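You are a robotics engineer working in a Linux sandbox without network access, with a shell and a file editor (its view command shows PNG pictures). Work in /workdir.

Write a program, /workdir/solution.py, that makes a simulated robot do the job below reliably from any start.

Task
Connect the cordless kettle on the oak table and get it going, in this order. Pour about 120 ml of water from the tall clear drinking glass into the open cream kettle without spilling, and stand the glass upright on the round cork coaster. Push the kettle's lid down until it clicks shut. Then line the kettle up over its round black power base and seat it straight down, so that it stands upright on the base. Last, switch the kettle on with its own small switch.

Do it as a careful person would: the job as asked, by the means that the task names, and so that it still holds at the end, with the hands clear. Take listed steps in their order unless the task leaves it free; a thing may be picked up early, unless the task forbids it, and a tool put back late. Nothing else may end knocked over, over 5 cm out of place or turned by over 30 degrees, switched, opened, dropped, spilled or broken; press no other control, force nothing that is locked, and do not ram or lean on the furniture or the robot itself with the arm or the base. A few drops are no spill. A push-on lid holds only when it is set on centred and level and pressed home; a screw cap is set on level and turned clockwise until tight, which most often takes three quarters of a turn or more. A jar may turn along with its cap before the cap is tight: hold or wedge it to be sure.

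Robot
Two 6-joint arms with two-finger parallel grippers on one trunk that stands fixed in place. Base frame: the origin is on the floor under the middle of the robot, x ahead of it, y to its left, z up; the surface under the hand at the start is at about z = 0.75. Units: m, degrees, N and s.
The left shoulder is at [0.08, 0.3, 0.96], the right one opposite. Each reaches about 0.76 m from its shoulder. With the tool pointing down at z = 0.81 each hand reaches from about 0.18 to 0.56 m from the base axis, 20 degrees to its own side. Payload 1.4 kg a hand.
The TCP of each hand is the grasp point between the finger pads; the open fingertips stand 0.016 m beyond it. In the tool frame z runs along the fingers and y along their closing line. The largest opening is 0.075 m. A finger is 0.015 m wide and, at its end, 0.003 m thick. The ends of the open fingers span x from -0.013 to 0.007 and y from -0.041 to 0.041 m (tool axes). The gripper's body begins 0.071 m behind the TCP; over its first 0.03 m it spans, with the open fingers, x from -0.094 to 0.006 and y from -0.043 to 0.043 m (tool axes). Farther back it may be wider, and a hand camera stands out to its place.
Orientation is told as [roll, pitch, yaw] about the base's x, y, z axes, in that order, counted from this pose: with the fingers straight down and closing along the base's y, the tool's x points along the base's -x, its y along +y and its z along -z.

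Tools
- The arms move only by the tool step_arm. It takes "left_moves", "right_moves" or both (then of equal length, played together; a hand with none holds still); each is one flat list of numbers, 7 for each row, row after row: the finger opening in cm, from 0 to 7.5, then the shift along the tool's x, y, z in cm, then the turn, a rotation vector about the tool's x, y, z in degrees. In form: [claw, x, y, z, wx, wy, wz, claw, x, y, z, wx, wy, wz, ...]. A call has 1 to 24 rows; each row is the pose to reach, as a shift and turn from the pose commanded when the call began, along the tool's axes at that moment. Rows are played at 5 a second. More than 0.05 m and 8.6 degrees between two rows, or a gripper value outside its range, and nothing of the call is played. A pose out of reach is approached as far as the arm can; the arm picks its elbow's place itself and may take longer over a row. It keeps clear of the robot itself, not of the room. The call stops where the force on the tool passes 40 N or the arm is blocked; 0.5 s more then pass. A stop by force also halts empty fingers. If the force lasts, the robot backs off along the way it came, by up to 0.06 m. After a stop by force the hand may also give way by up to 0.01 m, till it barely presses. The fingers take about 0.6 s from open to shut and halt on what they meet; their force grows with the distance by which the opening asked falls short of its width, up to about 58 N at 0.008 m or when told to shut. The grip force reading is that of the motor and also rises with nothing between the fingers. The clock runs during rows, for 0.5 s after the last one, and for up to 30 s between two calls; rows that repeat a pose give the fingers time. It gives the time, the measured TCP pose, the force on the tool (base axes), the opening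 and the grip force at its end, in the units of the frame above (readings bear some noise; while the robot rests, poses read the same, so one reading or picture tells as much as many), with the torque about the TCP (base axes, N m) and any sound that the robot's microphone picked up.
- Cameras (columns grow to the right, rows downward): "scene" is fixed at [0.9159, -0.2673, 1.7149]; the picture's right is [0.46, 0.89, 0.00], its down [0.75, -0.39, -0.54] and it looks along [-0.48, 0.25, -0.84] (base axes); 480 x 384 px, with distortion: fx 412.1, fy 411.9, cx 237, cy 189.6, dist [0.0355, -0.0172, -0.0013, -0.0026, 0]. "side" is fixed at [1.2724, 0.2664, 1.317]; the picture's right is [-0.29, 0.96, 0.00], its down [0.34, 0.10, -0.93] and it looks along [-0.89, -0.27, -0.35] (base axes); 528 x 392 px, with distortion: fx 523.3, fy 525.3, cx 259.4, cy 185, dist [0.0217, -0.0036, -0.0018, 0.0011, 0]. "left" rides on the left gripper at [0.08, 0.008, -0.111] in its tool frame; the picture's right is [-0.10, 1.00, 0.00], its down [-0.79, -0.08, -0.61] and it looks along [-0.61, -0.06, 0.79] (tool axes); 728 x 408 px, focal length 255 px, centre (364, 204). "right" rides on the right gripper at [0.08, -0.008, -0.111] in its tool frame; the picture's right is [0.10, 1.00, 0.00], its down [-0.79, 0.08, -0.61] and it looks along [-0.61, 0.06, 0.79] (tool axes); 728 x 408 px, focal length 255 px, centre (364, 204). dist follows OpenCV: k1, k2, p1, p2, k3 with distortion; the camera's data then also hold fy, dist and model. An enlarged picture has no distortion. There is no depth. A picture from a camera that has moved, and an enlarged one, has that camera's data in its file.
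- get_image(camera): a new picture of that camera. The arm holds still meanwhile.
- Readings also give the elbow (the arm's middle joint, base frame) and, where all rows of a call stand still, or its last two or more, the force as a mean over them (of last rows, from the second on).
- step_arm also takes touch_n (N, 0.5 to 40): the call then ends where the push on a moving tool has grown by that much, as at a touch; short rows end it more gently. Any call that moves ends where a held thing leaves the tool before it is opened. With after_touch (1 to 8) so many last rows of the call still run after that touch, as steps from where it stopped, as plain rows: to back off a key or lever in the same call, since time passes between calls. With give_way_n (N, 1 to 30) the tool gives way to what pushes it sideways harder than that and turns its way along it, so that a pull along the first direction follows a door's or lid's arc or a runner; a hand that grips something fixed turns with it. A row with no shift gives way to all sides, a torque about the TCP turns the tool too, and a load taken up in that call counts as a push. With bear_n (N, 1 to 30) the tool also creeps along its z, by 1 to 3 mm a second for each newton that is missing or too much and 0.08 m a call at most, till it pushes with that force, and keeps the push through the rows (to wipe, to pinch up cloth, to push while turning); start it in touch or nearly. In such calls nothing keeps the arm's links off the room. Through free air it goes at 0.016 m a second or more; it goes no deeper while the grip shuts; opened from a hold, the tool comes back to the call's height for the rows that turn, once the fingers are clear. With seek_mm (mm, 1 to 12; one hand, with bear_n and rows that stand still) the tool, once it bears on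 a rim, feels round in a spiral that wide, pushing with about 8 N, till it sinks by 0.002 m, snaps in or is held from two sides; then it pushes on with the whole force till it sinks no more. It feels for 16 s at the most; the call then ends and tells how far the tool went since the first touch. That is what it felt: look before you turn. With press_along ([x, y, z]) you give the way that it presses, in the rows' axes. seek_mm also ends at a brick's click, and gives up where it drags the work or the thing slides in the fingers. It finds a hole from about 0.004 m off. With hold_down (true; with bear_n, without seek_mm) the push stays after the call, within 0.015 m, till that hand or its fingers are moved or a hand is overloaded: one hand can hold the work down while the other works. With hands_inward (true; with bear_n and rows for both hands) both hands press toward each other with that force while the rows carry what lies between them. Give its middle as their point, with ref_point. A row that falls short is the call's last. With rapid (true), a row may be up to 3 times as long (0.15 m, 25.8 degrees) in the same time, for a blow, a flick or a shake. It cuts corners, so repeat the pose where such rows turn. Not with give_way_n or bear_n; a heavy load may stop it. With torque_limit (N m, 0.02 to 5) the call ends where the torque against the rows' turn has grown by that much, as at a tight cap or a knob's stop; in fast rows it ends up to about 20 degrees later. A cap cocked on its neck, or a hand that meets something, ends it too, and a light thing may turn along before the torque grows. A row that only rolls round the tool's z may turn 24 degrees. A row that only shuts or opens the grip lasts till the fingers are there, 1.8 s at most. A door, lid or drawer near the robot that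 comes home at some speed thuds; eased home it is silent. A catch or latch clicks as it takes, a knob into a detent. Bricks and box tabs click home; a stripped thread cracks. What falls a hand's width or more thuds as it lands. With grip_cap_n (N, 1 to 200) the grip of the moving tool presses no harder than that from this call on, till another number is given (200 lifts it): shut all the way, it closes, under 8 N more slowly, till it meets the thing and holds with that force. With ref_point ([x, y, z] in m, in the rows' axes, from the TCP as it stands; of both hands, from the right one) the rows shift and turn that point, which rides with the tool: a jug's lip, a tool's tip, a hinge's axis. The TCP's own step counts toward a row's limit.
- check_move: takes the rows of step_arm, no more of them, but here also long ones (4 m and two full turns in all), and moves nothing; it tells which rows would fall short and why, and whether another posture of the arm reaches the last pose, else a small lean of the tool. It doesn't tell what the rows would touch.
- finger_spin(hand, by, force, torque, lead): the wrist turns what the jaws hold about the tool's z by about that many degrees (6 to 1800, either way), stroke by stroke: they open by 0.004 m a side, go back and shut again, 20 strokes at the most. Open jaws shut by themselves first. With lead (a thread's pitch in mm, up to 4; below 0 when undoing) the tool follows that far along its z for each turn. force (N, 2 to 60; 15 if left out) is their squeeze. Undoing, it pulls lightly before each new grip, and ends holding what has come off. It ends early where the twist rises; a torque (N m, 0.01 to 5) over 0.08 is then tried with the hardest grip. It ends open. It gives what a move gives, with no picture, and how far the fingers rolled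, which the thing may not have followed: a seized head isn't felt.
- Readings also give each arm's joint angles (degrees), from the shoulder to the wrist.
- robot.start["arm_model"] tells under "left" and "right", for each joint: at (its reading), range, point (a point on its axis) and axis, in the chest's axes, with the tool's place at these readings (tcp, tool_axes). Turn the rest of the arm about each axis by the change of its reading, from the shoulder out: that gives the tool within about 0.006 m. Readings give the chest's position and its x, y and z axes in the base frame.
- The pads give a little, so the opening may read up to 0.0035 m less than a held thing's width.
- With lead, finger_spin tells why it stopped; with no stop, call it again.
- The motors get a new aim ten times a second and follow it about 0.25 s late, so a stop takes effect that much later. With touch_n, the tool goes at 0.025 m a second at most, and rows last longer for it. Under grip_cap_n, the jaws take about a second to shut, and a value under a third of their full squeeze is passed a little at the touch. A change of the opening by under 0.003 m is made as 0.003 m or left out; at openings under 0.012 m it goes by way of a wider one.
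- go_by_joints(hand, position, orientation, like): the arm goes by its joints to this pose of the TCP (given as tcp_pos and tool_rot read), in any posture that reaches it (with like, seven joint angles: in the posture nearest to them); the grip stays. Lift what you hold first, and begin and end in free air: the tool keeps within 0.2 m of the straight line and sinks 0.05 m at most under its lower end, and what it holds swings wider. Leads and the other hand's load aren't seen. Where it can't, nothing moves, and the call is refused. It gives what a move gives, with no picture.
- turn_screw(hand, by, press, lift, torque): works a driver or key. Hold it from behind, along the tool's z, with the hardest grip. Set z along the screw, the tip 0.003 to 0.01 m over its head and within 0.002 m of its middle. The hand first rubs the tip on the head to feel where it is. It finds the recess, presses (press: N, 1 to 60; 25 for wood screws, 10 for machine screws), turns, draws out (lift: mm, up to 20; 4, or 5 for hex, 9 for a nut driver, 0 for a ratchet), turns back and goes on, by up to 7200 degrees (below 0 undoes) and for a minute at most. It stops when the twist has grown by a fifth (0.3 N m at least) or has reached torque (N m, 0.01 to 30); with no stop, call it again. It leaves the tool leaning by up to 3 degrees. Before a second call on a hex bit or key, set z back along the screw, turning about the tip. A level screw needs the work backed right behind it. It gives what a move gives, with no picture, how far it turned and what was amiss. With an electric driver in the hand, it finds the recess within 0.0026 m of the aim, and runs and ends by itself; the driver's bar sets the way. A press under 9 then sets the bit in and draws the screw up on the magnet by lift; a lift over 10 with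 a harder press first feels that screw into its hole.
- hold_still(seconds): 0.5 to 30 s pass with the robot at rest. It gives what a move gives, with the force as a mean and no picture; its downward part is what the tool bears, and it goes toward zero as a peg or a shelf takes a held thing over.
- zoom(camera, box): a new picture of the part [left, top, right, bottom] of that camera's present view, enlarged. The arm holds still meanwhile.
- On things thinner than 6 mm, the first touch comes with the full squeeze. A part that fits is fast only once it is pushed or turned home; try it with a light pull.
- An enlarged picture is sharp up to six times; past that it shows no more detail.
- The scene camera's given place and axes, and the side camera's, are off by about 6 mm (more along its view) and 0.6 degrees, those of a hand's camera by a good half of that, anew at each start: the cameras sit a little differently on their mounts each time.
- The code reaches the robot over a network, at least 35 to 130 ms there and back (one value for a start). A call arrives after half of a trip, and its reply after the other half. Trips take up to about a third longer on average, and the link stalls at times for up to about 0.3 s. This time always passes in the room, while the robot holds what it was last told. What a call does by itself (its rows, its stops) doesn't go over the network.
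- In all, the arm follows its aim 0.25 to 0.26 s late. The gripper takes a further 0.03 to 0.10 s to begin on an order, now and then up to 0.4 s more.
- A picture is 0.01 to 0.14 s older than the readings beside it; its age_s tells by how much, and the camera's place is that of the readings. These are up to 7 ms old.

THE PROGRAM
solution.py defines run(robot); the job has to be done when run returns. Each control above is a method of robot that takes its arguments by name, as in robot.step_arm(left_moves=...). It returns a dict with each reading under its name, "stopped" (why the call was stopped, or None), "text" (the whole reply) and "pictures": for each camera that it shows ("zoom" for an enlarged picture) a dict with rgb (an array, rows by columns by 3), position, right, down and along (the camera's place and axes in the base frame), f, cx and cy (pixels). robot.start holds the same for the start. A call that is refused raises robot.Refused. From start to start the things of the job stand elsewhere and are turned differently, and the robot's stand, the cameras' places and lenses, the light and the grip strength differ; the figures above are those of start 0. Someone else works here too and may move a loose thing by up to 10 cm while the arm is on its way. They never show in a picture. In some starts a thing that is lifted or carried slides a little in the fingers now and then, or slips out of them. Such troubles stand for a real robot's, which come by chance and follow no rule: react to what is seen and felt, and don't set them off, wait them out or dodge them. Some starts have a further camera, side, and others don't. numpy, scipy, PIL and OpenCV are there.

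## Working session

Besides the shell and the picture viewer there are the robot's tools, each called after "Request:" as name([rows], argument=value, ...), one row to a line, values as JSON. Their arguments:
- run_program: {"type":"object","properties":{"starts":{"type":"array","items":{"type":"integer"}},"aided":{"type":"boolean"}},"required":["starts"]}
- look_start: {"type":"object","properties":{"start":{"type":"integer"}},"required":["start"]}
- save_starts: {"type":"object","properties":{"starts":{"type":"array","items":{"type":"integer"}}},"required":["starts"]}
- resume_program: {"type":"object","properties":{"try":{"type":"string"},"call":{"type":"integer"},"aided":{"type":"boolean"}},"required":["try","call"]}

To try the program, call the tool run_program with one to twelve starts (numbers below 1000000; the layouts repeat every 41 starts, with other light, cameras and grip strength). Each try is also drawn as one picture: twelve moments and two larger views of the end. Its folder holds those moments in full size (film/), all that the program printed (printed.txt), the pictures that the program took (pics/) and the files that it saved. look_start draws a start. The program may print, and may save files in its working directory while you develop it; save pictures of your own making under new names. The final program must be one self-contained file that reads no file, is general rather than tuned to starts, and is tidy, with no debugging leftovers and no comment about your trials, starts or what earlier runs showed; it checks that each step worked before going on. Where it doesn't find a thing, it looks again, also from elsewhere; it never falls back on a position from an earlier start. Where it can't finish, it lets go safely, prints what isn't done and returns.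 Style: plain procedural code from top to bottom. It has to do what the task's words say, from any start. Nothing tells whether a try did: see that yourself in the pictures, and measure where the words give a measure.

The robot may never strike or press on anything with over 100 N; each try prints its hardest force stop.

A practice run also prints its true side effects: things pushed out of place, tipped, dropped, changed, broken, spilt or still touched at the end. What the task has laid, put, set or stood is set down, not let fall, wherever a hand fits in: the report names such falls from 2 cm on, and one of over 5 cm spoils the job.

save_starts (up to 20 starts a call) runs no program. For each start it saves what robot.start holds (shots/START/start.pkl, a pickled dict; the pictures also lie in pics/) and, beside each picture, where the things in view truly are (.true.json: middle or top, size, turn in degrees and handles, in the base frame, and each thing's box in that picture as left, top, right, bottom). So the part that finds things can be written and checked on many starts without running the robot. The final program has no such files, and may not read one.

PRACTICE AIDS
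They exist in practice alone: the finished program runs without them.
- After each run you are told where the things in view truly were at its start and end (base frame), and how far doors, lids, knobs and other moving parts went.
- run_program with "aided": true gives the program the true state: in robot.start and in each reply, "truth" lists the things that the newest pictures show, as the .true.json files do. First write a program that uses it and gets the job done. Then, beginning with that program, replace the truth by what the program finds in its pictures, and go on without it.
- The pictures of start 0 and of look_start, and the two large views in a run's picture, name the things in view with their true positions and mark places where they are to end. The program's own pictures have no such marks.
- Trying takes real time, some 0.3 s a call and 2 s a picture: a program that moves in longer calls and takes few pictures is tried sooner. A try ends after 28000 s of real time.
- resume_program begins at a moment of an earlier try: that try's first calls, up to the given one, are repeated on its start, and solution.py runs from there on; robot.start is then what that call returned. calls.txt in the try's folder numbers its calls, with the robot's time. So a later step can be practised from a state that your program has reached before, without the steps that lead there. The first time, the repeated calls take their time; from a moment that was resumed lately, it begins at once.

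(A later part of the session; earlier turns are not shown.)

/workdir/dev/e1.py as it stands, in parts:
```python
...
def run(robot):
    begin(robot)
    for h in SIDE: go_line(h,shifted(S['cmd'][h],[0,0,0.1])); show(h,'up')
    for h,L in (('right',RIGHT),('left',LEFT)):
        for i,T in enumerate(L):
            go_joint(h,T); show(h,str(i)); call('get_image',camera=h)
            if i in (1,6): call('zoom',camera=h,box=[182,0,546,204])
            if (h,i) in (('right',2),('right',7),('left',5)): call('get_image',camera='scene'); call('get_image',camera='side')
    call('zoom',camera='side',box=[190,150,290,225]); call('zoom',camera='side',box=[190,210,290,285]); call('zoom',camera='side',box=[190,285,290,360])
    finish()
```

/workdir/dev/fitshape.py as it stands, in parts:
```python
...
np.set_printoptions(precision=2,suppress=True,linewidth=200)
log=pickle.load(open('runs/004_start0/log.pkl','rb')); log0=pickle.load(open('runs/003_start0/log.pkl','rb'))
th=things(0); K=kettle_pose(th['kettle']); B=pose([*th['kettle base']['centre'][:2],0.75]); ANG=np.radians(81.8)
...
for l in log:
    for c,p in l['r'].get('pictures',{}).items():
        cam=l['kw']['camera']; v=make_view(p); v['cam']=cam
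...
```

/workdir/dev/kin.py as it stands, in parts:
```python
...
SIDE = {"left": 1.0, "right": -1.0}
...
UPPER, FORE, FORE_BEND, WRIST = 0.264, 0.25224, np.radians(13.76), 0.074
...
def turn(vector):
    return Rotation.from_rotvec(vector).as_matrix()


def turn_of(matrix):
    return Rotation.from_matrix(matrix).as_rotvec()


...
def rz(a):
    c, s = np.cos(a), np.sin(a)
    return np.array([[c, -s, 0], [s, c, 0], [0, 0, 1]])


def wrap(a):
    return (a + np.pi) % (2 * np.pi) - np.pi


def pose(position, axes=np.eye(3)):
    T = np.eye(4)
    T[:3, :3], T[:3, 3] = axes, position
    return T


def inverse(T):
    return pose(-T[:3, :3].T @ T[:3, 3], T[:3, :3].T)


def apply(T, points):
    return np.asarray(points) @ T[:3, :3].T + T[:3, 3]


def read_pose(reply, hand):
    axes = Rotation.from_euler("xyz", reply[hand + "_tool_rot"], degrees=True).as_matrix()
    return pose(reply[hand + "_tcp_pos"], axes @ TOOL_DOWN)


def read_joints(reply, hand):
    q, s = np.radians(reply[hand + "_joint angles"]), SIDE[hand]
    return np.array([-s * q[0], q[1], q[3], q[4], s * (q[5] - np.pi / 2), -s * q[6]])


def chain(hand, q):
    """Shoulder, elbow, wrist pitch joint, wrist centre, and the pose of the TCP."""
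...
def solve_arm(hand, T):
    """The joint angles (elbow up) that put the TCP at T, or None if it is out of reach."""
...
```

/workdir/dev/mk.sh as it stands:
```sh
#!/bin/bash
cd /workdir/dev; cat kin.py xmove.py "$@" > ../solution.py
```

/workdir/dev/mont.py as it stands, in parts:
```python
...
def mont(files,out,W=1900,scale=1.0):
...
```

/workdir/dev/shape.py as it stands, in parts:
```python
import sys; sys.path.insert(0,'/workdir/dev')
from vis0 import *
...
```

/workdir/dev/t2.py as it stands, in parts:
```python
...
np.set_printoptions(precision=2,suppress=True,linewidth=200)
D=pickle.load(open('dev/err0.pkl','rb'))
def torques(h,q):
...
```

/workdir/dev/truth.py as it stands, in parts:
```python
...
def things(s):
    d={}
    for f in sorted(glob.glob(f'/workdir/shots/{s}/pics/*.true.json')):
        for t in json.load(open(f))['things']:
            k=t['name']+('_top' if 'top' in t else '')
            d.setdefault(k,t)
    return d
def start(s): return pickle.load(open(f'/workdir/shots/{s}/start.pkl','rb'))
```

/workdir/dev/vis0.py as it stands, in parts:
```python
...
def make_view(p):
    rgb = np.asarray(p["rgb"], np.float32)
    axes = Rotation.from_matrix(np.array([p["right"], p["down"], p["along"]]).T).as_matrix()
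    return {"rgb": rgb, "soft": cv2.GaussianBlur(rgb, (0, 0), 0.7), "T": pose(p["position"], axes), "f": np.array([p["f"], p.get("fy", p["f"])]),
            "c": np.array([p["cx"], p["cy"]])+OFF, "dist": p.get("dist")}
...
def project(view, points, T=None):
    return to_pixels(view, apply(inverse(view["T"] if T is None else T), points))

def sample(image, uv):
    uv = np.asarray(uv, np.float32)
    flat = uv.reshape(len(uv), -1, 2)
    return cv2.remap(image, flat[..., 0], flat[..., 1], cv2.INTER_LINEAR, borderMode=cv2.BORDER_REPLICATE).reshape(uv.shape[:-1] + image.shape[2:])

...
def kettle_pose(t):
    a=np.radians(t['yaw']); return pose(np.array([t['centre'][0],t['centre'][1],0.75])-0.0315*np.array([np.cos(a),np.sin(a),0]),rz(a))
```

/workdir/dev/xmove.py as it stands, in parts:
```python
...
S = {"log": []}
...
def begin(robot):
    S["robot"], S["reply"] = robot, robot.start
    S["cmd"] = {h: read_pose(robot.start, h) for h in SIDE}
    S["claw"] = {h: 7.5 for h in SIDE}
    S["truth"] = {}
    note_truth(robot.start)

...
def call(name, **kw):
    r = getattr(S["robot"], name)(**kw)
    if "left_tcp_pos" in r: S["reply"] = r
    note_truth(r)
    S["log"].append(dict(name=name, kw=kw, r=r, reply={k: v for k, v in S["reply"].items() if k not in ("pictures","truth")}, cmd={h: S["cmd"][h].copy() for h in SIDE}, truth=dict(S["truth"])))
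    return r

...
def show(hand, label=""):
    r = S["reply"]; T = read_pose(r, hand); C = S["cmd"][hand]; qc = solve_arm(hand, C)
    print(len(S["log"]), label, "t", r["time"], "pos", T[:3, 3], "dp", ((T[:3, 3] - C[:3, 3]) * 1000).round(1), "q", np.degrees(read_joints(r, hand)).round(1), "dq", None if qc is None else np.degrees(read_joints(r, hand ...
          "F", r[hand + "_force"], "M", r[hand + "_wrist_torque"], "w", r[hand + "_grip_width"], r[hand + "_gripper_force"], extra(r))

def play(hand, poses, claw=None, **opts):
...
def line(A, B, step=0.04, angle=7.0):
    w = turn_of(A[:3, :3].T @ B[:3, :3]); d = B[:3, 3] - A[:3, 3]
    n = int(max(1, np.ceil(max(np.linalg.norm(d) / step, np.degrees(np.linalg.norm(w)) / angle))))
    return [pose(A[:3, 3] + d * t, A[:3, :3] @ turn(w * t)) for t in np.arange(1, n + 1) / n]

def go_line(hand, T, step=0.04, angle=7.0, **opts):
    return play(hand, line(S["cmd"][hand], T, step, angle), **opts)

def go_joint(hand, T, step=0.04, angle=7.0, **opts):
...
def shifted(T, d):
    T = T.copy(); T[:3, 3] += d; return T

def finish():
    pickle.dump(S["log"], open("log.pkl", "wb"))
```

```bash
cd /workdir; cat > dev/t3.py <<'E'
from shape import *; import pickle; from mont import mont
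log=pickle.load(open('runs/004_start0/log.pkl','rb'))
l=[l for l in log if l['name']=='get_image' and l['kw']['camera']=='left'][5]
v=make_view(l['r']['pictures']['left']); T=read_pose(l['reply'],'left')
ims=[]
for y in (0.0375,-0.0375):
    X,Z=np.meshgrid(np.arange(-0.11,0.03,0.0002),np.arange(-0.1,0.03,0.0002))
    im=sample(v['rgb'],project(v,apply(T,np.stack([X,0*X+y,Z],-1))))
    im=(255*(im/255)**0.6).astype(np.uint8)[:,:,::-1].copy()
    for x in np.arange(-0.11,0.03,0.01):
        u=int((x+0.11)/0.0002); cv2.line(im,(u,0),(u,2000),(255,0,0),1); cv2.putText(im,'%d'%round(x*1000),(u,12),0,0.4,(0,0,255))
    for z in np.arange(-0.1,0.03,0.01):
        u=int((z+0.1)/0.0002); cv2.line(im,(0,u),(2000,u),(255,0,0),1); cv2.putText(im,'%d'%round(z*1000),(0,u),0,0.4,(0,0,255))
    ims.append(im)
im=cv2.imread('runs/004_start0/pics/056_left.png')[130:270,20:290]; ims.append(cv2.resize(im,None,fx=2.5,fy=2.5,interpolation=2))
im=cv2.imread('runs/004_start0/pics/034_right.png')[200:408,500:728]; ims.append(cv2.resize((255*(im/255)**.6).astype(np.uint8),None,fx=2.5,fy=2.5,interpolation=2))
mont(ims,'v/a.jpg',W=1500)
E
python3 dev/t3.py
```

```text
(no output)
```

View /workdir/v/a.jpg

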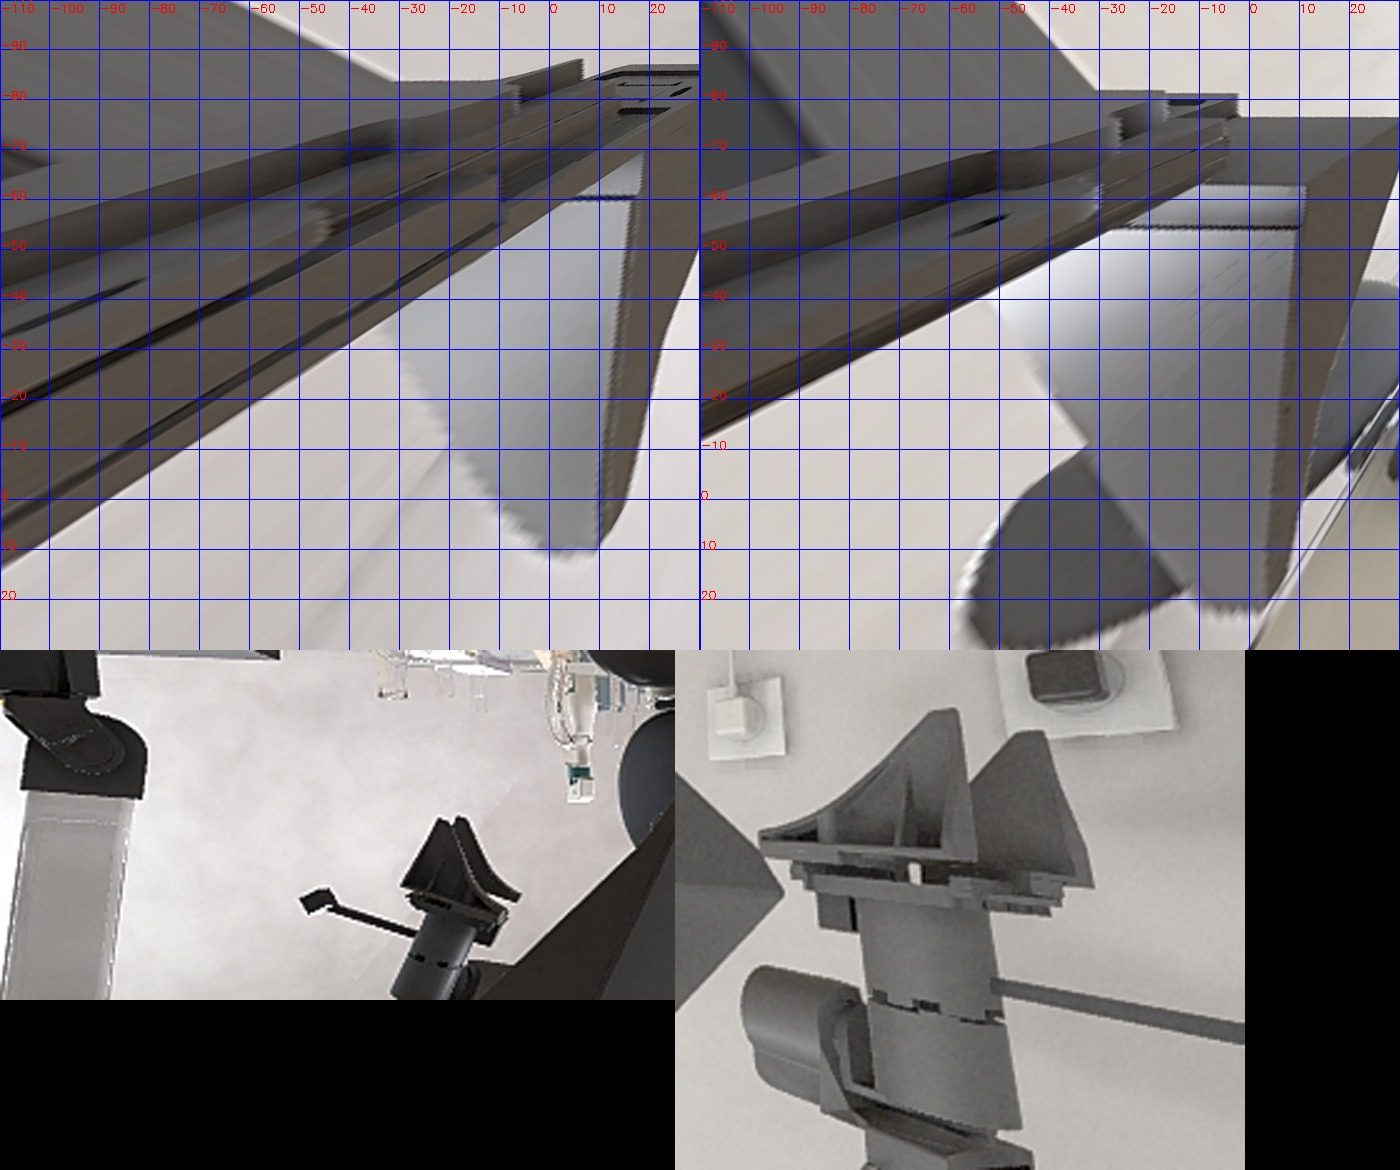

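```bash
cd /workdir; cat > dev/t4.py <<'E'
from shape import *; from truth import *; from mont import mont
ims=[]
for s,c,z in [(5,'scene',0.90),(13,'scene',0.90),(13,'scene',0.92),(31,'scene',0.92),(5,'scene',0.92),(28,'scene',0.92)]:
    v=make_view(start(s)['pictures'][c])
    Y,X=np.meshgrid(np.arange(-0.5,0.5,0.0016),np.arange(-0.2,0.25,0.0016))
    im=sample(v['rgb'],project(v,np.stack([X,Y,0*X+z],-1))); im=(255*(im/255)**0.6).astype(np.uint8)[:,:,::-1].copy()
    for x in np.arange(-0.5,0.5,0.1):
        u=int((x+0.5)/0.0016); cv2.line(im,(u,0),(u,2000),(255,0,0),1); cv2.putText(im,'%d'%round(x*1000),(u,12),0,0.4,(0,0,255))
    for x in np.arange(-0.2,0.25,0.1):
        u=int((x+0.2)/0.0016); cv2.line(im,(0,u),(2000,u),(255,0,0),1); cv2.putText(im,'%d'%round(x*1000),(0,u),0,0.4,(0,0,255))
    ims.append(im)
mont(ims,'v/a.jpg',W=1900)
E
python3 dev/t4.py
```

```text
(no output)
```

View /workdir/v/a.jpg

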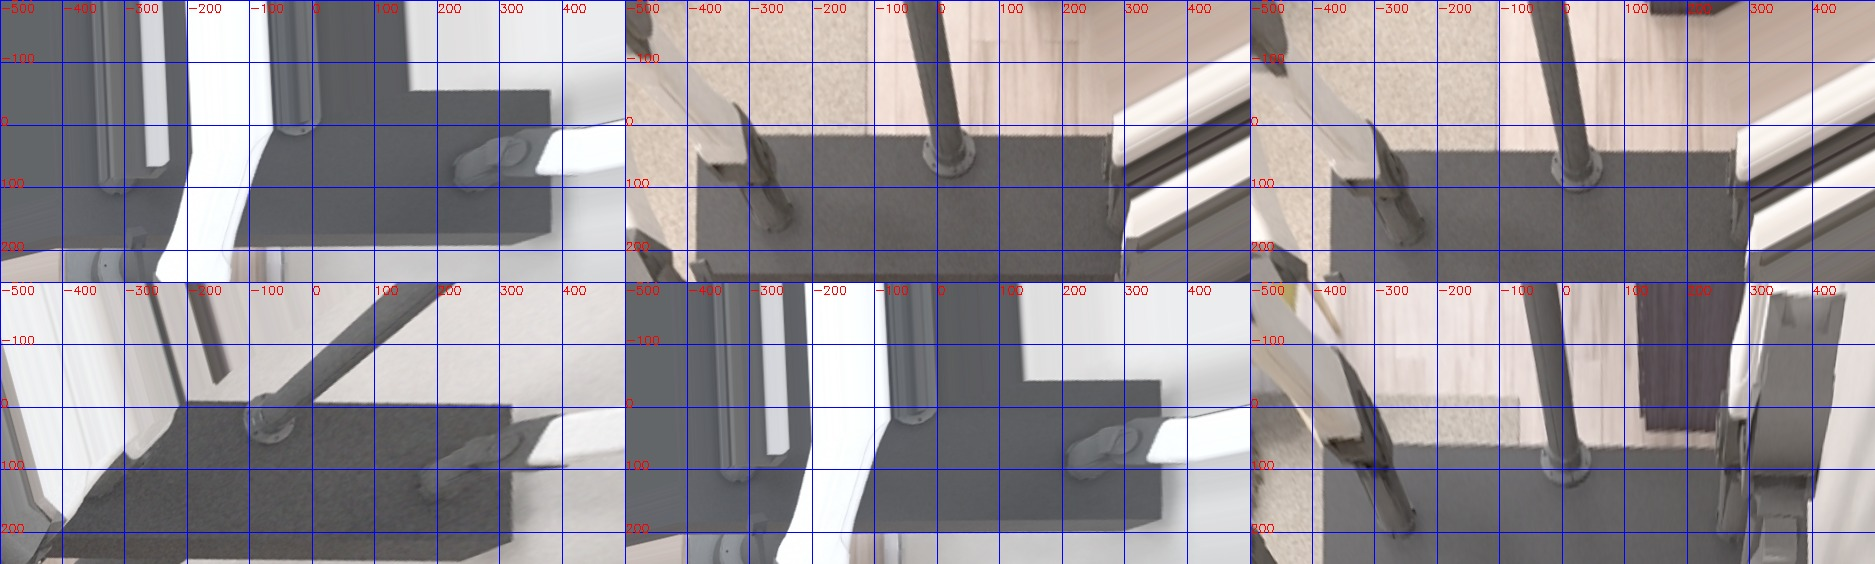

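```bash
cd /workdir; cat > dev/plan0.py <<'E'
import sys; sys.path.insert(0,'/workdir/dev')
from kin import *
def rot(axis,a):
    a=np.asarray(a,float); c,s=np.cos(a),np.sin(a); R=np.zeros(a.shape+(4,4)); i,j=(axis+1)%3,(axis+2)%3
    R[...,axis,axis]=R[...,3,3]=1; R[...,i,i]=R[...,j,j]=c; R[...,j,i]=s; R[...,i,j]=-s; return R
def at(x=0,y=0,z=0):
    x,y,z=np.broadcast_arrays(x,y,z); T=np.zeros(x.shape+(4,4))+np.eye(4); T[...,0,3]=x;T[...,1,3]=y;T[...,2,3]=z; return T
def inv(T): return np.linalg.inv(T)
def place(T,P): return P@np.swapaxes(T[...,:3,:3],-1,-2)+T[...,None,:3,3]
def ik(hand,T):
    w=(T@[-0.0442,0,-0.1664,1])[...,:3]-[0.06,0.3*SIDE[hand],0.96]
    swing=np.arctan2(w[...,1],w[...,0]); L=rot(2,-swing)@T
    side=np.arcsin(np.clip(L[...,1,2],-1,1)); pitch=np.arctan2(L[...,0,2],L[...,2,2])%(2*np.pi)
    rest=rot(0,side)@rot(1,-pitch)@L
    out,up=np.hypot(w[...,0],w[...,1])-0.02-WRIST*np.sin(pitch),w[...,2]-WRIST*np.cos(pitch)
    bend=np.arccos(np.clip((out**2+up**2-UPPER**2-FORE**2)/(2*UPPER*FORE),-1,1))
    lift=np.arctan2(out,up)-np.arctan2(FORE*np.sin(bend),UPPER+FORE*np.cos(bend))
    return np.stack([swing,lift,bend+FORE_BEND,wrap(pitch-lift-bend-FORE_BEND),side,np.arctan2(rest[...,1,0],rest[...,0,0])],-1)
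def frames(hand,q):
    a=at(0.06,0.3*SIDE[hand],0.96)@rot(2,q[...,0])@at(0.02)@rot(1,q[...,1])
    b=a@at(z=UPPER)@rot(1,q[...,2]-FORE_BEND); c=b@at(z=FORE)@rot(1,q[...,3]+FORE_BEND)
    return a,b,c,c@at(z=WRIST)@rot(0,-q[...,4])@rot(2,q[...,5])@at(0.0442,0,0.1664)
LO=np.radians([-120,-85,28,-85,-82,-115]); HI=np.radians([120,115,168,85,82,115])
def slack(q): return np.degrees(np.minimum(q-LO,HI-q).min(-1))
def fingers(w):
    P=[]
    for z,x0,x1,t in [(0.016,-0.008,0.006,0.003),(0,-0.02,0.008,0.005),(-0.02,-0.033,0.01,0.010),(-0.04,-0.05,0.012,0.016),(-0.055,-0.07,0.013,0.02),(-0.067,-0.094,0.014,0.022)]:
        for x in np.linspace(x0,x1,int((x1-x0)/0.017)+2):
            for s in(-1,1): P+=[(x,s*w/2,z),(x,s*(w/2+t),z)]
    return np.array(P)
PALM=np.array([(x,y,z,0.003) for x in np.linspace(-0.091,0.003,6) for y in np.linspace(-0.045,0.045,5) for z in(-0.073,-0.095)]+[(-0.044,0,z,0.032) for z in(-0.12,-0.145,-0.17)]
  +[(x,0,-0.118,0.007) for x in (0,0.02,0.04,0.06)]+[(0.087,0,-0.119,0.022)])
def body(hand,q):
    a,b,c,T=frames(hand,q)
    A=np.array([(0,0,z,0.04) for z in(0.15,0.21,0.264)]);B=np.array([(0,0,z,0.04) for z in (0.05,0.1,0.15,0.2,0.25)]);C=np.array([(0,0,0.04,0.035),(-0.06,0,0.074,0.035)])
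    return np.concatenate([place(F,X[:,:3]) for F,X in((a,A),(b,B),(c,C),(T,PALM))],-2),np.r_[A[:,3],B[:,3],C[:,3],PALM[:,3]]
def d_cyl(X,r,z0,z1):
    a=np.hypot(X[...,0],X[...,1])-r; b=np.maximum(z0-X[...,2],X[...,2]-z1)
    return np.hypot(np.maximum(a,0),np.maximum(b,0))+np.minimum(np.maximum(a,b),0)
def d_seg(X,a,b):
    a,b=np.array(a),np.array(b); t=np.clip((X-a)@(b-a)/((b-a)@(b-a)),0,1); return np.linalg.norm(X-a-t[...,None]*(b-a),axis=-1)
HP=[(0.06,0,0.178),(0.105,0,0.180),(0.121,0,0.16),(0.127,0,0.07),(0.11,0,0.047),(0.075,0,0.037)]
def lidT(a): return at(0.062,0,0.199)@rot(1,a)@at(-0.062,0,-0.199)
def d_kettle(X,K,lid,handle=True,withlid=True):
    X=place(inv(K),X); d=d_cyl(X,np.interp(X[...,2],[0.03,0.196],[0.078,0.06]),0,0.196)
    d=np.minimum(d,d_seg(X,(-0.05,0,0.183),(-0.064,0,0.188))-0.012)
    d=np.minimum(d,d_seg(X,(0.035,-0.06,0.022),(0.058,-0.1,0.022))-0.013)
    if handle:
        for a,b in zip(HP,HP[1:]): d=np.minimum(d,d_seg(X,a,b)-0.0115)
    if withlid:
        L=place(inv(lidT(lid)),X); d=np.minimum(d,np.maximum(d_cyl(L,0.0585,0.192,0.204),-0.042-L[...,0])); d=np.minimum(d,d_cyl(L-[-0.008,0,0],0.016,0.2,0.226))
    return d
def d_room(X,hand):
    d=X[...,2]-0.75
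    d=np.minimum(d,np.maximum(X[...,0]-0.14,X[...,2]-0.81)); d=np.minimum(d,d_cyl(X-[0.06,0.3*SIDE[hand],0],0.05,0.8,1.0))
    return np.minimum(d,0.46-abs(X[...,1]+(0.02 if hand=='left' else 0)*0))
def tool(yaw,down,roll=0): return rot(2,np.radians(yaw))@rot(1,np.radians(90+down))@rot(2,np.radians(roll))
GL=np.array([(0.03*np.cos(a),0.03*np.sin(a),z) for a in np.arange(10)*np.pi/5 for z in np.linspace(0,0.176,7)])
E
cat > dev/st1.py <<'E'
from plan0 import *; from truth import *; from vis0 import kettle_pose
np.set_printoptions(precision=0,suppress=True,linewidth=200)
h='right'
def clear(T,w,obs):
    q=ik(h,T); X,r=body(h,q); F=place(T,fingers(w))
    return np.minimum((obs(X)-r).min(-1),obs(F).min(-1)),slack(q),q
for s in range(40):
    th=things(s); K=kettle_pose(th['kettle']); g=np.array(th['tall glass']['centre']); c=np.array(th['coaster']['centre']); sb=np.array(th['sugar bowl']['centre'])
    obs=lambda X:np.minimum(np.minimum(d_kettle(X,K,1.43),d_room(X,h)),d_cyl(X-[*sb[:2],0.75],0.045,0,0.094))
    line='%2d yaw %4d '%(s,th['kettle']['yaw'])
    for down,gz in [(15,0.115),(25,0.118),(35,0.12),(45,0.125),(55,0.13)]:
        G=at(z=gz)@tool(0,down)
        yaw=np.radians(np.arange(-80,100,5))
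        o=[]
        for p in (g,c):
            T=at(p[0],p[1],0.75)@rot(2,yaw)@G; T=np.stack([T,T@at(z=-0.05) if down>60 else at(z=0.0)@at(p[0],p[1],0.75)@rot(2,yaw)@at(-0.06)@G,at(z=0.06)@T],1)
            cl,sl,q=clear(T,0.075,obs); o.append(np.minimum(cl*1000,sl*3).min(1).max())
        psi,spin,hh=[a.ravel() for a in np.meshgrid(np.radians(np.arange(-60,150,10)),np.radians(np.arange(-180,180,10)),[0.03,0.045,0.06])]
        al=np.radians([0,30,50,62,75,88]); inset=np.array([-0.1,-0.085,-0.055,-0.022,-0.02,-0.02]); up=np.array([0.02,0.02,0.02,0.008,0,0])
        Gl=at(*K[:2,3],0.946)@rot(2,psi)[:,None]@at(inset,0,hh[:,None]+up)@rot(1,al)@at(-0.03,0,-0.176)@rot(2,spin)[:,None]
        T=Gl@G; ok=slack(ik(h,T)).min(1)>0
        if ok.any():
            T,Gl,psi,spin,hh=T[ok],Gl[ok],psi[ok],spin[ok],hh[ok]
            cl,sl,q=clear(T,0.06,obs); cl=np.minimum(cl,obs(place(Gl,GL)).min(-1)+0.005)
            sc=np.minimum(np.minimum(cl*1000,sl*3).min(1),20)-(hh-0.03)*200; b=sc.argmax()
            line+='| %2d: %3.0f %3.0f p%3.0f (%4.0f %4.0f %2.0f)'%(down,o[0],o[1],np.minimum(cl*1000,sl*3).min(1)[b],np.degrees(psi[b]),np.degrees(spin[b]),hh[b]*1000)
        else: line+='| %2d: %3.0f %3.0f none               '%(down,o[0],o[1])
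    print(line)
E
time python3 dev/st1.py
```

```text
 0 yaw  136 | 15:  40  40 p 17 ( 140  -90 45)| 25:  63  58 p  1 ( 140  -90 30)| 35:  63  59 p -6 ( -50   40 30)| 45:  63  60 p -7 ( -60   60 30)| 55:  62  60 p -9 ( -50   80 30)
 1 yaw    0 | 15: -23  22 p 17 ( -50   30 30)| 25:   7  35 p 20 (  90  -80 45)| 35:  35  52 p 22 (  80  -70 45)| 45:  55  62 p 12 ( 100  -80 45)| 55:  60  65 p  8 ( 100  -70 60)
 2 yaw  174 | 15:  21  40 p -6 ( -30   40 30)| 25:  51  61 p -7 ( -30   50 30)| 35:  53  61 p-10 ( -40   40 30)| 45:  58  61 p -9 ( -50   40 30)| 55:  63  60 p -8 ( -50   70 30)
 3 yaw    3 | 15:  40  40 p 17 ( -50   30 30)| 25:  51  51 p 22 (  90  -80 45)| 35:  55  53 p 21 (  90  -70 45)| 45:  66  59 p 13 ( 100  -70 45)| 55:  69  60 p  4 ( 110  -80 45)
 4 yaw   10 | 15:  40  40 p 17 ( -40   30 30)| 25:  53  60 p 24 (  90  -80 45)| 35:  52  60 p 20 ( 100  -80 45)| 45:  44  60 p 12 ( 110  -80 45)| 55:  49 -43 p 10 ( 110  -80 60)
 5 yaw    7 | 15:  40  40 p 17 ( -40   30 30)| 25:  59  58 p 24 (  80  -80 45)| 35:  62  60 p 23 (  90  -80 45)| 45:  63  58 p 17 ( 100  -90 45)| 55:  61  58 p  5 ( 110  -80 45)
 6 yaw  174 | 15:  40  40 p -6 ( -30   40 30)| 25:  62  61 p -7 ( -30   50 30)| 35:  64  61 p-10 ( -40   50 30)| 45:  63  60 p-11 ( -40   70 30)| 55:  61 -28 p-13 ( -50   90 30)
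 7 yaw   -5 | 15:  22  38 p 22 (  70  -70 45)| 25:  29  52 p 22 (  80  -70 45)| 35:  33  60 p 20 ( -60   90 60)| 45:  39  61 p  3 ( 100  -70 30)| 55:  43  60 p -5 ( 120  -60 30)
 8 yaw  172 | 15:  40  34 p -5 (   0   80 30)| 25:  56  51 p -7 ( -30   50 30)| 35:  63  59 p -9 ( -40   50 30)| 45:  56  55 p-11 ( -40   70 30)| 55:  60  57 none               
 9 yaw   -3 | 15:  33  40 p 17 ( -50   30 30)| 25:  53  60 p 22 (  80  -70 45)| 35:  65  61 p 20 (  80  -70 45)| 45:  70  60 p 13 (  90  -70 45)| 55:  70  60 p  2 ( 100  -70 45)
10 yaw  175 | 15:  40  40 p -6 ( -20   60 30)| 25:  56  47 p -9 ( -20   80 30)| 35:  56  52 p -8 ( -60   40 45)| 45:  56  59 p -8 ( -50   60 45)| 55:  57  60 p-10 ( -60   80 30)
11 yaw  169 | 15:  33  40 p  1 ( 100  -20 60)| 25:  37  55 p -7 ( -20   50 30)| 35:  47  60 p -8 ( -30   70 30)| 45:  52  60 p -9 ( -40   60 30)| 55:  48  60 p -8 ( -50   40 30)
12 yaw   60 | 15:  27  40 p 17 ( 110  -30 30)| 25:  46  49 p 22 ( 100  -80 45)| 35:  48  52 p 23 ( 130  -80 45)| 45:  51  53 p 14 ( 140  -90 45)| 55:  52  54 p  8 ( -40   70 60)
13 yaw -174 | 15:  40  40 p -6 ( -10   60 30)| 25:  48  60 p -9 ( -50   40 30)| 35:  48  61 p-10 ( -30   70 45)| 45:  47  60 p-11 ( -40   70 45)| 55:  40 -43 p-10 ( -50   80 30)
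14 yaw   -9 | 15:  40  40 p 17 ( -50   30 30)| 25:  65  51 p 21 ( -60   60 45)| 35:  66  54 p 18 ( -60   90 60)| 45:  69  59 p  4 ( 100  -80 30)| 55:  67  60 p -4 ( 120  -60 30)
15 yaw -159 | 15:  35  40 p -7 ( -20   40 30)| 25:  55  60 p -9 ( -40   40 30)| 35:  59  61 p -7 ( 120  -40 45)| 45:  63  60 p-10 ( -40   50 45)| 55:  65  60 p-11 ( -50   60 30)
16 yaw   -4 | 15:  -1  40 p 22 (  80  -70 45)| 25:  10  53 p 21 ( -60   60 45)| 35:  35  60 p 21 ( -60   90 60)| 45:  66  61 p  4 ( 100  -70 30)| 55:  70  61 p -5 ( 130  -60 30)
17 yaw -160 | 15:  25  40 p -6 ( 110  -20 30)| 25:  33  62 p -8 ( 120  -30 30)| 35:  37  63 p-10 ( -40   30 30)| 45:  41  63 p-11 ( -40   40 30)| 55:  44  62 p-10 ( -50   50 30)
18 yaw -125 | 15:  40  40 p -7 (  80  -70 30)| 25:  64  60 p-10 (  80  -90 30)| 35:  66  60 p-10 ( 100  -80 60)| 45:  66  60 p-25 ( 110  -90 30)| 55:  64 -43 none               
19 yaw   35 | 15:   4  40 p 17 (  80  -30 30)| 25:  16  59 p 24 (  90  -80 45)| 35:  35  63 p 20 ( 100  -80 45)| 45:  57  62 p 18 ( -50   90 45)| 55:  62  61 p  8 ( -60   80 60)
20 yaw  -82 | 15:  40  40 p -3 (  70  -70 30)| 25:  50  48 p -5 (  70  -60 30)| 35:  49  57 p -6 ( 100  -50 30)| 45:  51 -43 p -6 ( 100  -50 30)| 55:  58 -43 p -7 ( 110  -60 30)
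21 yaw   90 | 15:  31  40 p 21 ( 120  -80 45)| 25:  35  56 p 22 ( 130  -80 45)| 35:  38  61 p 18 ( 140  -90 60)| 45:  40  61 p  0 ( 140  -90 30)| 55:  40  60 p -4 ( -40   60 30)
22 yaw   81 | 15:  24  26 p 21 ( 110  -80 45)| 25:  51  36 p 22 ( 120  -80 45)| 35:  58  40 p 17 ( 140  -80 45)| 45:  62  42 p  3 ( 140  -90 30)| 55:  66  44 p -5 ( -50   60 30)
23 yaw   90 | 15:  19  40 p 21 ( 120  -80 45)| 25:  24  49 p 22 ( 130  -80 45)| 35:  35  52 p 18 ( 140  -90 60)| 45:  64  57 p  0 ( 140  -90 30)| 55:  69  59 p -4 ( -40   60 30)
24 yaw   86 | 15:  25  36 p 20 ( 100  -80 45)| 25:  33  44 p 21 ( 120  -80 45)| 35:  49  52 p 20 ( 140  -90 60)| 45:  66  57 p  2 ( 140  -90 30)| 55:  69  53 p -5 ( -40   60 30)
25 yaw   10 | 15:  40  40 p 17 ( -40   30 30)| 25:  65  60 p 23 (  90  -80 45)| 35:  67  60 p 20 ( 100  -80 45)| 45:  68  60 p 12 ( 110  -80 45)| 55:  66  58 p  0 ( 110  -80 30)
26 yaw  109 | 15:  37  40 p 22 ( 140  -80 45)| 25:  38  51 p 19 ( 140  -80 45)| 35:  39  54 p  8 ( 140  -90 45)| 45:  42  60 p -5 ( -30   60 30)| 55:  44  60 p -6 ( -40   70 30)
27 yaw -108 | 15:  23  40 p -6 (  70  -80 30)| 25:  36  61 p -8 (  80  -80 30)| 35:  43  62 p -7 ( 110  -60 45)| 45:  66  62 p-11 ( 110  -60 30)| 55:  70  61 p-13 ( 120  -90 30)
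28 yaw   84 | 15:  23  40 p 20 ( 110  -80 45)| 25:  47  50 p 22 ( 120  -80 45)| 35:  50  53 p 21 ( 140  -90 60)| 45:  55  57 p  2 ( 140  -90 30)| 55:  60  62 p -5 ( -50   60 30)
29 yaw -163 | 15:  18  40 p -7 ( -10   50 30)| 25:  23  62 p -9 ( -40   40 30)| 35:  36  62 p -8 ( 120  -40 45)| 45:  58  62 p -9 ( -40   60 60)| 55:  63  61 p-10 ( -50   70 30)
30 yaw   -2 | 15:  20  33 p 17 ( -50   30 30)| 25:  31  40 p 22 (  80  -70 45)| 35:  38  44 p 18 (  90  -70 45)| 45:  65  48 p  6 ( 100  -70 30)| 55:  64  53 p  0 ( 110  -80 45)
31 yaw   95 | 15:  37  40 p 21 ( 130  -80 45)| 25:  38  40 p 21 ( 130  -80 45)| 35:  39   9 p 14 ( 140  -90 45)| 45:  41 -43 p -1 ( 140  -90 30)| 55:  43 -43 p -6 ( -50   80 30)
32 yaw    5 | 15:  19  36 p 17 ( -50   30 30)| 25:  30  45 p 23 (  90  -80 45)| 35:  32  53 p 21 (  80  -70 45)| 45:  34  53 p 14 ( 100  -70 45)| 55:  36  56 p  5 ( 110  -80 45)
33 yaw   -4 | 15:  35  40 p 17 ( -50   30 30)| 25:  51  61 p 22 (  80  -70 45)| 35:  56  61 p 21 ( -60   90 60)| 45:  66  60 p  4 ( 100  -70 30)| 55:  69  60 p -4 ( 110  -80 30)
34 yaw   15 | 15:  19  40 p 17 ( -40   30 30)| 25:  35  56 p 22 (  90  -80 45)| 35:  46  59 p 23 ( 100  -80 45)| 45:  66  62 p 17 ( 110  -80 45)| 55:  70  61 p  5 ( 120  -80 45)
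35 yaw -171 | 15:  40  40 p -6 (   0   80 30)| 25:  57  54 p -9 ( -10   80 30)| 35:  64  60 p -9 ( -20   80 45)| 45:  66  60 p-11 ( -40   70 45)| 55:  69  60 none               
36 yaw   -8 | 15:  38  40 p 17 ( -50   30 30)| 25:  51  60 p 20 (  80  -70 45)| 35:  54  60 p 19 ( -60   90 60)| 45:  58  60 p  5 ( 100  -80 30)| 55:  62  60 p -5 ( 120  -60 30)
37 yaw  -18 | 15:  21  40 p 20 (  70  -70 45)| 25:  26  60 p 21 ( -60   70 45)| 35:  31  62 p 13 ( -60   90 45)| 45:  35  54 p -1 ( -60   90 30)| 55:  40  27 p -2 ( 110  -80 45)
38 yaw  -90 | 15:  36  40 p -5 ( -60   70 30)| 25:  51  53 p -8 ( 110  -60 30)| 35:  58  56 p -8 ( 110  -70 30)| 45:  69  55 p-20 ( 110 -110 30)| 55:  69  58 none               
39 yaw  103 | 15:  22  40 p 20 ( 130  -80 45)| 25:  38  61 p 22 ( 140  -80 45)| 35:  48  62 p 11 ( 140  -90 45)| 45:  69  62 p -5 ( -30   70 30)| 55:  69  61 p -6 ( -40   70 30)
real	0m39.553s
user	0m37.086s
sys	0m2.542s
```

```bash
cd /workdir; cat > dev/t5.py <<'E'
from shape import *; import pickle
D=pickle.load(open('dev/err0.pkl','rb')); out={}
for h in SIDE:
    d=[x for x in D if x[0]==h]; b=pose([0.06,0.3*SIDE[h],0.92])
    def res(x):
        r=[]
        for _,q,Tr,Tt,C in d:
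            M=b@delta(x[12:])@inverse(b)@chain(h,solve_arm(h,Tr)+x[:6])[1]@delta(x[6:12]); r+=[(Tt[:3,3]-M[:3,3])/0.002,turn_of(Tt[:3,:3]@M[:3,:3].T)/0.005]
        return np.r_[np.concatenate(r),x/np.r_[[.1]*6,[.003]*3,[.007]*3,[.008]*3,[.02]*3]]
    out[h]=least_squares(res,np.zeros(18),x_scale=.01).x.round(4).tolist()
open('dev/cal0.py','w').write('CAL='+repr(out)+'\n'); print(out)
E
python3 dev/t5.py; sed -e '1,2d' dev/plan0.py | sed 's/^def tool(/def tool4(/' > dev/plan0c.py
cat > dev/xcal.py <<'E'
def delta(x): return pose(x[:3],turn(x[3:6]))
def BB(h):
    b=pose([0.06,0.3*SIDE[h],0.92]); return b@delta(np.array(CAL[h][12:]))@inverse(b)
def tocmd(h,T):
    q=ik(h,inverse(BB(h))@T)-CAL[h][:6]
    if slack(q)<-3: print('WARN',h,np.degrees(q))
    return chain(h,q)[1]
def true(h): return BB(h)@chain(h,read_joints(S['reply'],h)+CAL[h][:6])[1]
OFFS={h:np.zeros(6) for h in SIDE}
def withoff(h,T): return chain(h,ik(h,tocmd(h,T))+OFFS[h])[1]
def path(h,Ts,step=0.03,angle=6,**o):
    P=[];A=S['cmd'][h]
    for T in Ts: B=withoff(h,T); P+=line(A,B,step,angle); A=B
    return play(h,P,**o)
def settle(h,T,n=1):
    for _ in range(n):
        OFFS[h]=OFFS[h]+(ik(h,tocmd(h,T))-read_joints(S['reply'],h)); path(h,[T])
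def claw(h,c,**o): return play(h,[S['cmd'][h]],claw=c,**o)
def tr(*names):
    for n in names:
        t=S['truth'][n]; print('     ',n,{k:t[k] for k in ('centre','yaw','tilt','now','foot_top_z') if k in t})
def kpose():
    t=S['truth']['kettle']; a=np.radians(t['yaw']); return pose(np.array([t['centre'][0],t['centre'][1],0.75])-0.0315*np.array([np.cos(a),np.sin(a),0]),rz(a))
def zoom_at(cam,p,size):
    v=S['robot'].start['pictures'][cam]; d=np.array(p)-v['position']; z=d@v['along']; u,w=v['cx']+v['f']*(d@v['right'])/z,v['cy']+v['f']*(d@v['down'])/z; r=size*v['f']/z/2
    H,W=v['rgb'].shape[:2]
    return call('zoom',camera=cam,box=[int(max(0,u-r*1.25)),int(max(0,w-r)),int(min(W,u+r*1.25)),int(min(H,w+r))])
E
cat > dev/e2.py <<'E'
def run(robot):
  begin(robot)
  try:
    for h in SIDE: go_line(h,shifted(S['cmd'][h],[0,0,0.1]))
    K=kpose(); h='right'; g=S['truth']['tall glass']['centre']; c=S['truth']['coaster']['centre']
    G=at(z=0.115)@tool4(0,15); G0=at(g[0],g[1],0.75)@rot(2,np.radians(10))
    go_joint(h,tocmd(h,G0@at(-0.08,0,0.1)@G)); path(h,[G0@at(-0.07)@G]); settle(h,G0@at(-0.07)@G); show(h,'pre'); call('get_image',camera=h)
    path(h,[G0@G],step=0.02); show(h,'in'); call('get_image',camera=h); claw(h,0); show(h,'grip'); tr('tall glass'); call('get_image',camera=h)
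    path(h,[at(z=0.07)@G0@G],step=0.02); show(h,'lift'); tr('tall glass'); call('get_image',camera=h)
    al=np.radians([0,30,50,62,75,88]); inset=np.array([-0.1,-0.085,-0.055,-0.022,-0.02,-0.02]); up=np.array([0.02,0.02,0.02,0.008,0,0])
    def P(a):
        a=np.radians(a); return at(*K[:2,3],0.946)@rot(2,np.radians(140))@at(np.interp(a,al,inset),0,0.045+np.interp(a,al,up))@rot(1,a)@at(-0.03,0,-0.176)@rot(2,np.radians(-90))@G
    go_joint(h,withoff(h,P(0)),step=0.025,angle=5); settle(h,P(0)); show(h,'0'); tr('tall glass'); zoom_at('side',P(0)[:3,3],0.22); call('get_image',camera=h)
    path(h,[P(a) for a in range(5,61,5)]); settle(h,P(60)); show(h,'60'); tr('tall glass'); zoom_at('side',P(60)[:3,3],0.3); call('get_image',camera=h)
    for a0,a1 in ((60,70),(70,75),(75,78),(78,80)):
        path(h,[P(a) for a in np.linspace(a0,a1,6)[1:]]); show(h,str(a1)); tr('tall glass'); zoom_at('side',P(a1)[:3,3],0.3); call('get_image',camera=h)
    zoom_at('scene',P(80)[:3,3],0.3)
    for i in range(2): call('hold_still',seconds=2); show(h,'hold'); zoom_at('side',P(80)[:3,3],0.3)
    path(h,[P(a) for a in range(75,-1,-5)]); show(h,'0'); tr('tall glass'); zoom_at('side',P(0)[:3,3],0.22); call('get_image',camera=h)
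    C0=at(c[0],c[1],0.756)@rot(2,np.radians(10))@G
    go_joint(h,withoff(h,at(z=0.03)@C0),step=0.025,angle=5); settle(h,at(z=0.03)@C0); show(h,'over'); tr('tall glass')
    for z in (0.01,0,-0.005,-0.01): path(h,[at(z=z)@C0],step=0.005); show(h,'down'); tr('tall glass')
    claw(h,7.5); show(h,'open'); tr('tall glass'); path(h,[C0@at(z=-0.0),at(-0.07)@C0,at(-0.1,0,0.15)@C0]); zoom_at('side',[c[0],c[1],0.84],0.22); zoom_at('scene',[c[0],c[1],0.84],0.2)
    go_joint(h,tool([0.3,-0.3,1.05],20,50))
    # lid
    h='left'
    def L(a,d=0): return pose((K@lidT(np.radians(a))@[-0.02,0,0.204+d,1])[:3],(K@tool4(180,40))[:3,:3])@at(z=-0.014)
    go_joint(h,tocmd(h,L(82,0.06)),claw=6); settle(h,L(82,0.06)); call('get_image',camera=h)
    path(h,[L(82,0.01)]+[L(a) for a in range(80,49,-6)],step=0.015); show(h,'lid50'); tr('kettle lid'); zoom_at('side',[*K[:2,3],0.98],0.25)
    path(h,[L(50,0.02)],step=0.01); show(h,'back'); tr('kettle lid')
    for a in (40,20,10,5,0,-3,-6,-10,-14):
        path(h,[L(a)],step=0.01); show(h,'lid%d'%a); tr('kettle lid')
        if S['truth']['kettle lid']['now']<0.3: break
    path(h,[L(0,0.06)]); tr('kettle lid','kettle'); zoom_at('side',[*K[:2,3],0.95],0.15); zoom_at('scene',[*K[:2,3],0.95],0.2)
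    for name,g in [('behind40',at(0.112,0,0.125)@tool4(180,40)),('steep70',at(0.108,0,0.148)@tool4(180,70)),('behind20',at(0.112,0,0.12)@tool4(180,20)),('side55',at(0.124,0,0.12)@tool4(125,30)@at(z=0.012))]:
        K=kpose(); T=K@g; OFFS[h]=np.zeros(6); print(name,np.degrees(ik(h,T)))
        path(h,[at(z=0.03)@T@at(z=-0.08)],claw=5); path(h,[T@at(z=-0.05)]); settle(h,T@at(z=-0.05)); path(h,[T],step=0.015); claw(h,0); show(h,'grip'); tr('kettle'); call('get_image',camera=h)
        path(h,[at(z=0.04)@T],step=0.008); show(h,'lift'); tr('kettle')
        for i in range(2): settle(h,at(z=0.04)@T); show(h,'settle'); tr('kettle')
        call('hold_still',seconds=3); show(h,'held'); tr('kettle'); zoom_at('side',[*K[:2,3],0.9],0.35); call('get_image',camera=h)
        path(h,[T],step=0.008); OFFS[h]=np.zeros(6); path(h,[T],step=0.008,angle=2); show(h,'down'); tr('kettle'); claw(h,5); path(h,[T@at(z=-0.06),at(z=0.03)@T@at(z=-0.09)]); tr('kettle')
  finally: finish()
E
dev/mk.sh plan0c.py cal0.py xcal.py e2.py; python3 -c "import solution"
```

```text
{'left': [0.0217, 0.0122, 0.0023, 0.0029, -0.0483, -0.0663, 0.0014, -0.0019, -0.0025, 0.0006, 0.0002, 0.0001, -0.0004, 0.0047, -0.0036, 0.0008, -0.0205, 0.0009], 'right': [0.0121, 0.009, 0.0122, 0.0613, -0.0405, -0.026, 0.0018, -0.0025, -0.0024, -0.0041, 0.0028, 0.0005, 0.0153, 0.0038, -0.0044, -0.0041, -0.0143, 0.0005]}
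```

Request:
run_program(starts=[0], aided=true)

```text
start 0: the program ran to its end; ended at 145 s after 125 calls; force stops 0; side effects: none; picture: runs/005_start0/film.png
truly, at the start (base frame, m): tall glass middle [0.517, -0.22, 0.838], turned -179.0 degrees; kettle middle [0.548, -0.017, 0.848], turned 136.0 degrees; coaster middle [0.619, -0.216, 0.753], turned 92.0 degrees; kettle lid middle [0.532, -0.002, 1.006], turned to 81.8 degrees (shut 0.0, open 82.0); kettle base top [0.431, 0.361, 0.767], turned -53.0 degrees; kettle switch middle [0.598, 0.069, 0.772], turned to 0.0 degrees (shut 0.0, open 14.0); sugar bowl lid middle [0.43, -0.36, 0.826], turned 90.0 degrees; sugar bowl middle [0.43, -0.36, 0.782], turned 90.0 degrees; kettle base middle [0.431, 0.361, 0.761], turned -53.0 degrees; kettle base cord middle [0.451, 0.4, 0.79]; kettle plug middle [0.42, 0.508, 0.89], turned 0.0 degrees; water jug middle [0.45, -0.6, 0.855], turned 120.0 degrees; upholstery button middle [0.675, -0.39, 0.758], turned 90.0 degrees; iron plug middle [0.67, 0.508, 0.89], turned 0.0 degrees; lid middle [0.71, -0.6, 0.839], turned 90.0 degrees; dial middle [0.6, -0.68, 0.798], turned to 0.0 degrees (shut 0.0, open 355.0)
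truly, at the end (base frame, m): tall glass middle [0.628, -0.211, 0.844], turned -179.0 degrees; kettle middle [0.503, 0.005, 0.848], turned 131.0 degrees; coaster middle [0.619, -0.216, 0.753], turned 92.0 degrees; kettle lid middle [0.521, -0.016, 0.949], turned to -0.0 degrees (shut 0.0, open 82.0); kettle base top [0.431, 0.361, 0.767], turned -53.0 degrees; kettle switch middle [0.559, 0.087, 0.772], turned to 0.0 degrees (shut 0.0, open 14.0); sugar bowl lid middle [0.43, -0.36, 0.826], turned 90.0 degrees; sugar bowl middle [0.43, -0.36, 0.782], turned 90.0 degrees; kettle base middle [0.431, 0.361, 0.761], turned -53.0 degrees; kettle base cord middle [0.451, 0.4, 0.79]; kettle plug middle [0.42, 0.508, 0.89], turned 0.0 degrees; iron heat dial middle [0.83, 0.185, 0.835], turned to 0.0 degrees (shut 0.0, open 270.0); water jug middle [0.45, -0.6, 0.855], turned 120.0 degrees; iron middle [0.83, 0.17, 0.832], turned 90.0 degrees; silicone iron rest middle [0.83, 0.17, 0.753], turned 90.0 degrees; iron plug middle [0.67, 0.508, 0.89], turned 0.0 degrees
truly, parts that move: kettle lid turns from 0 (shut) to 82 (open) degrees: 81.8 at the start, -0 to 81.9 on the way, -0 at the end; kettle switch turns from 0 (shut) to 14 (open) degrees: 0 at the start, 0 to 0 on the way, 0 at the end; dial turns from 0 (shut) to 355 (open) degrees: 0 at the start, 0 to 0 on the way, 0 at the end; iron heat dial turns from 0 (shut) to 270 (open) degrees: 0 at the start, 0 to 0 on the way, 0 at the end

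107 down t 121.5 pos [0.4658 0.0469 0.8749] dp [-1.1 -0.4  3. ] q [-27.9  22.9 135.1 -47.6 -14.    9.2] dq [ 0.1 -0.5  0.2 -0.1 -0.3 -0.1] F [-5.2, 3.2, 5.0] M [0.11, 0.25, -0.15] w 0.0211 57.6 ['stops so far: 4']
      kettle {'centre': [0.519, -0.002, 0.848], 'yaw': 136.0, 'tilt': 0, 'foot_top_z': [0.75, 0.946]}
      kettle {'centre': [0.519, -0.002, 0.848], 'yaw': 136.0, 'tilt': 0, 'foot_top_z': [0.75, 0.946]}
side55 [-17.278   38.4457  91.0392  36.5126 -58.9817  73.7758]
114 grip t 131.4 pos [0.4524 0.0446 0.8606] dp [1.6 2.2 2.4] q [-18.6  39.1  90.   36.4 -57.2  75.2] dq [ 0.6  0.2 -0.5  0.4 -0.9 -0.9] F [1.1, 0.8, 1.2] M [-0.31, 0.39, 0.16] w 0.0231 58.3 ['stops so far: 4']
      kettle {'centre': [0.515, -0.008, 0.851], 'yaw': 132.0, 'tilt': 3, 'foot_top_z': [0.746, 0.956]}
116 lift t 133.1 pos [0.4489 0.0481 0.8691] dp [ -2.4   5.6 -29. ] q [-18.8  38.7  87.4  41.9 -55.8  75.3] dq [ 0.4  3.1  1.2 -1.7  0.5 -0.9] F [1.1, -1.4, -8.2] M [-0.39, 0.22, 0.21] w 0.0228 57.9 ['stops so far: 4']
      kettle {'centre': [0.51, -0.005, 0.853], 'yaw': 131.0, 'tilt': 3, 'foot_top_z': [0.748, 0.958]}
117 settle t 134.0 pos [0.44   0.0533 0.8793] dp [-13.4  15.2 -50.2] q [-19.   36.7  87.3  46.1 -53.9  75.7] dq [ 0.4  4.2  2.6  0.7  3.1 -1.6] F [1.7, -1.1, -11.9] M [0.0, 0.35, 0.06] w 0.0224 58.6 ['stops so far: 4']
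      kettle {'centre': [0.499, 0.0, 0.858], 'yaw': 131.0, 'tilt': 6, 'foot_top_z': [0.746, 0.969]}
118 settle t 135.0 pos [0.4421 0.0501 0.8871] dp [-21.6  22.  -66.1] q [-19.3  36.   86.8  45.9 -54.2  75.5] dq [ 0.2  4.6  3.5  2.9  5.3 -2.6] F [-1.1, 0.2, -11.3] M [0.36, 0.45, -0.05] w 0.0221 58.1 ['stops so far: 4']
      kettle {'centre': [0.498, -0.001, 0.863], 'yaw': 129.0, 'tilt': 10, 'foot_top_z': [0.744, 0.981]}
119 held t 138.6 pos [0.4421 0.05   0.8875] dp [-21.6  21.9 -65.7] q [-19.3  36.   86.8  45.9 -54.2  75.5] dq [ 0.2  4.6  3.5  2.9  5.3 -2.6] F [0.4, -0.9, -12.0] M [0.27, 0.41, -0.04] w 0.0221 57.1 ['stops so far: 4']
      kettle {'centre': [0.498, -0.001, 0.863], 'yaw': 129.0, 'tilt': 10, 'foot_top_z': [0.744, 0.982]}
123 down t 142.8 pos [0.4475 0.0475 0.8724] dp [-5.3  5.2 12.1] q [-18.1  37.6  90.2  38.8 -58.6  75.5] dq [ 1.  -1.2  0.   2.7 -2.1 -0.9] F [-1.0, 7.2, 6.5] M [-0.57, 0.04, 0.13] w 0.0218 57.9 ['stops so far: 4']
      kettle {'centre': [0.505, -0.004, 0.857], 'yaw': 128.0, 'tilt': 6, 'foot_top_z': [0.746, 0.967]}
      kettle {'centre': [0.503, 0.005, 0.848], 'yaw': 131.0, 'tilt': 0, 'foot_top_z': [0.75, 0.946]}
```

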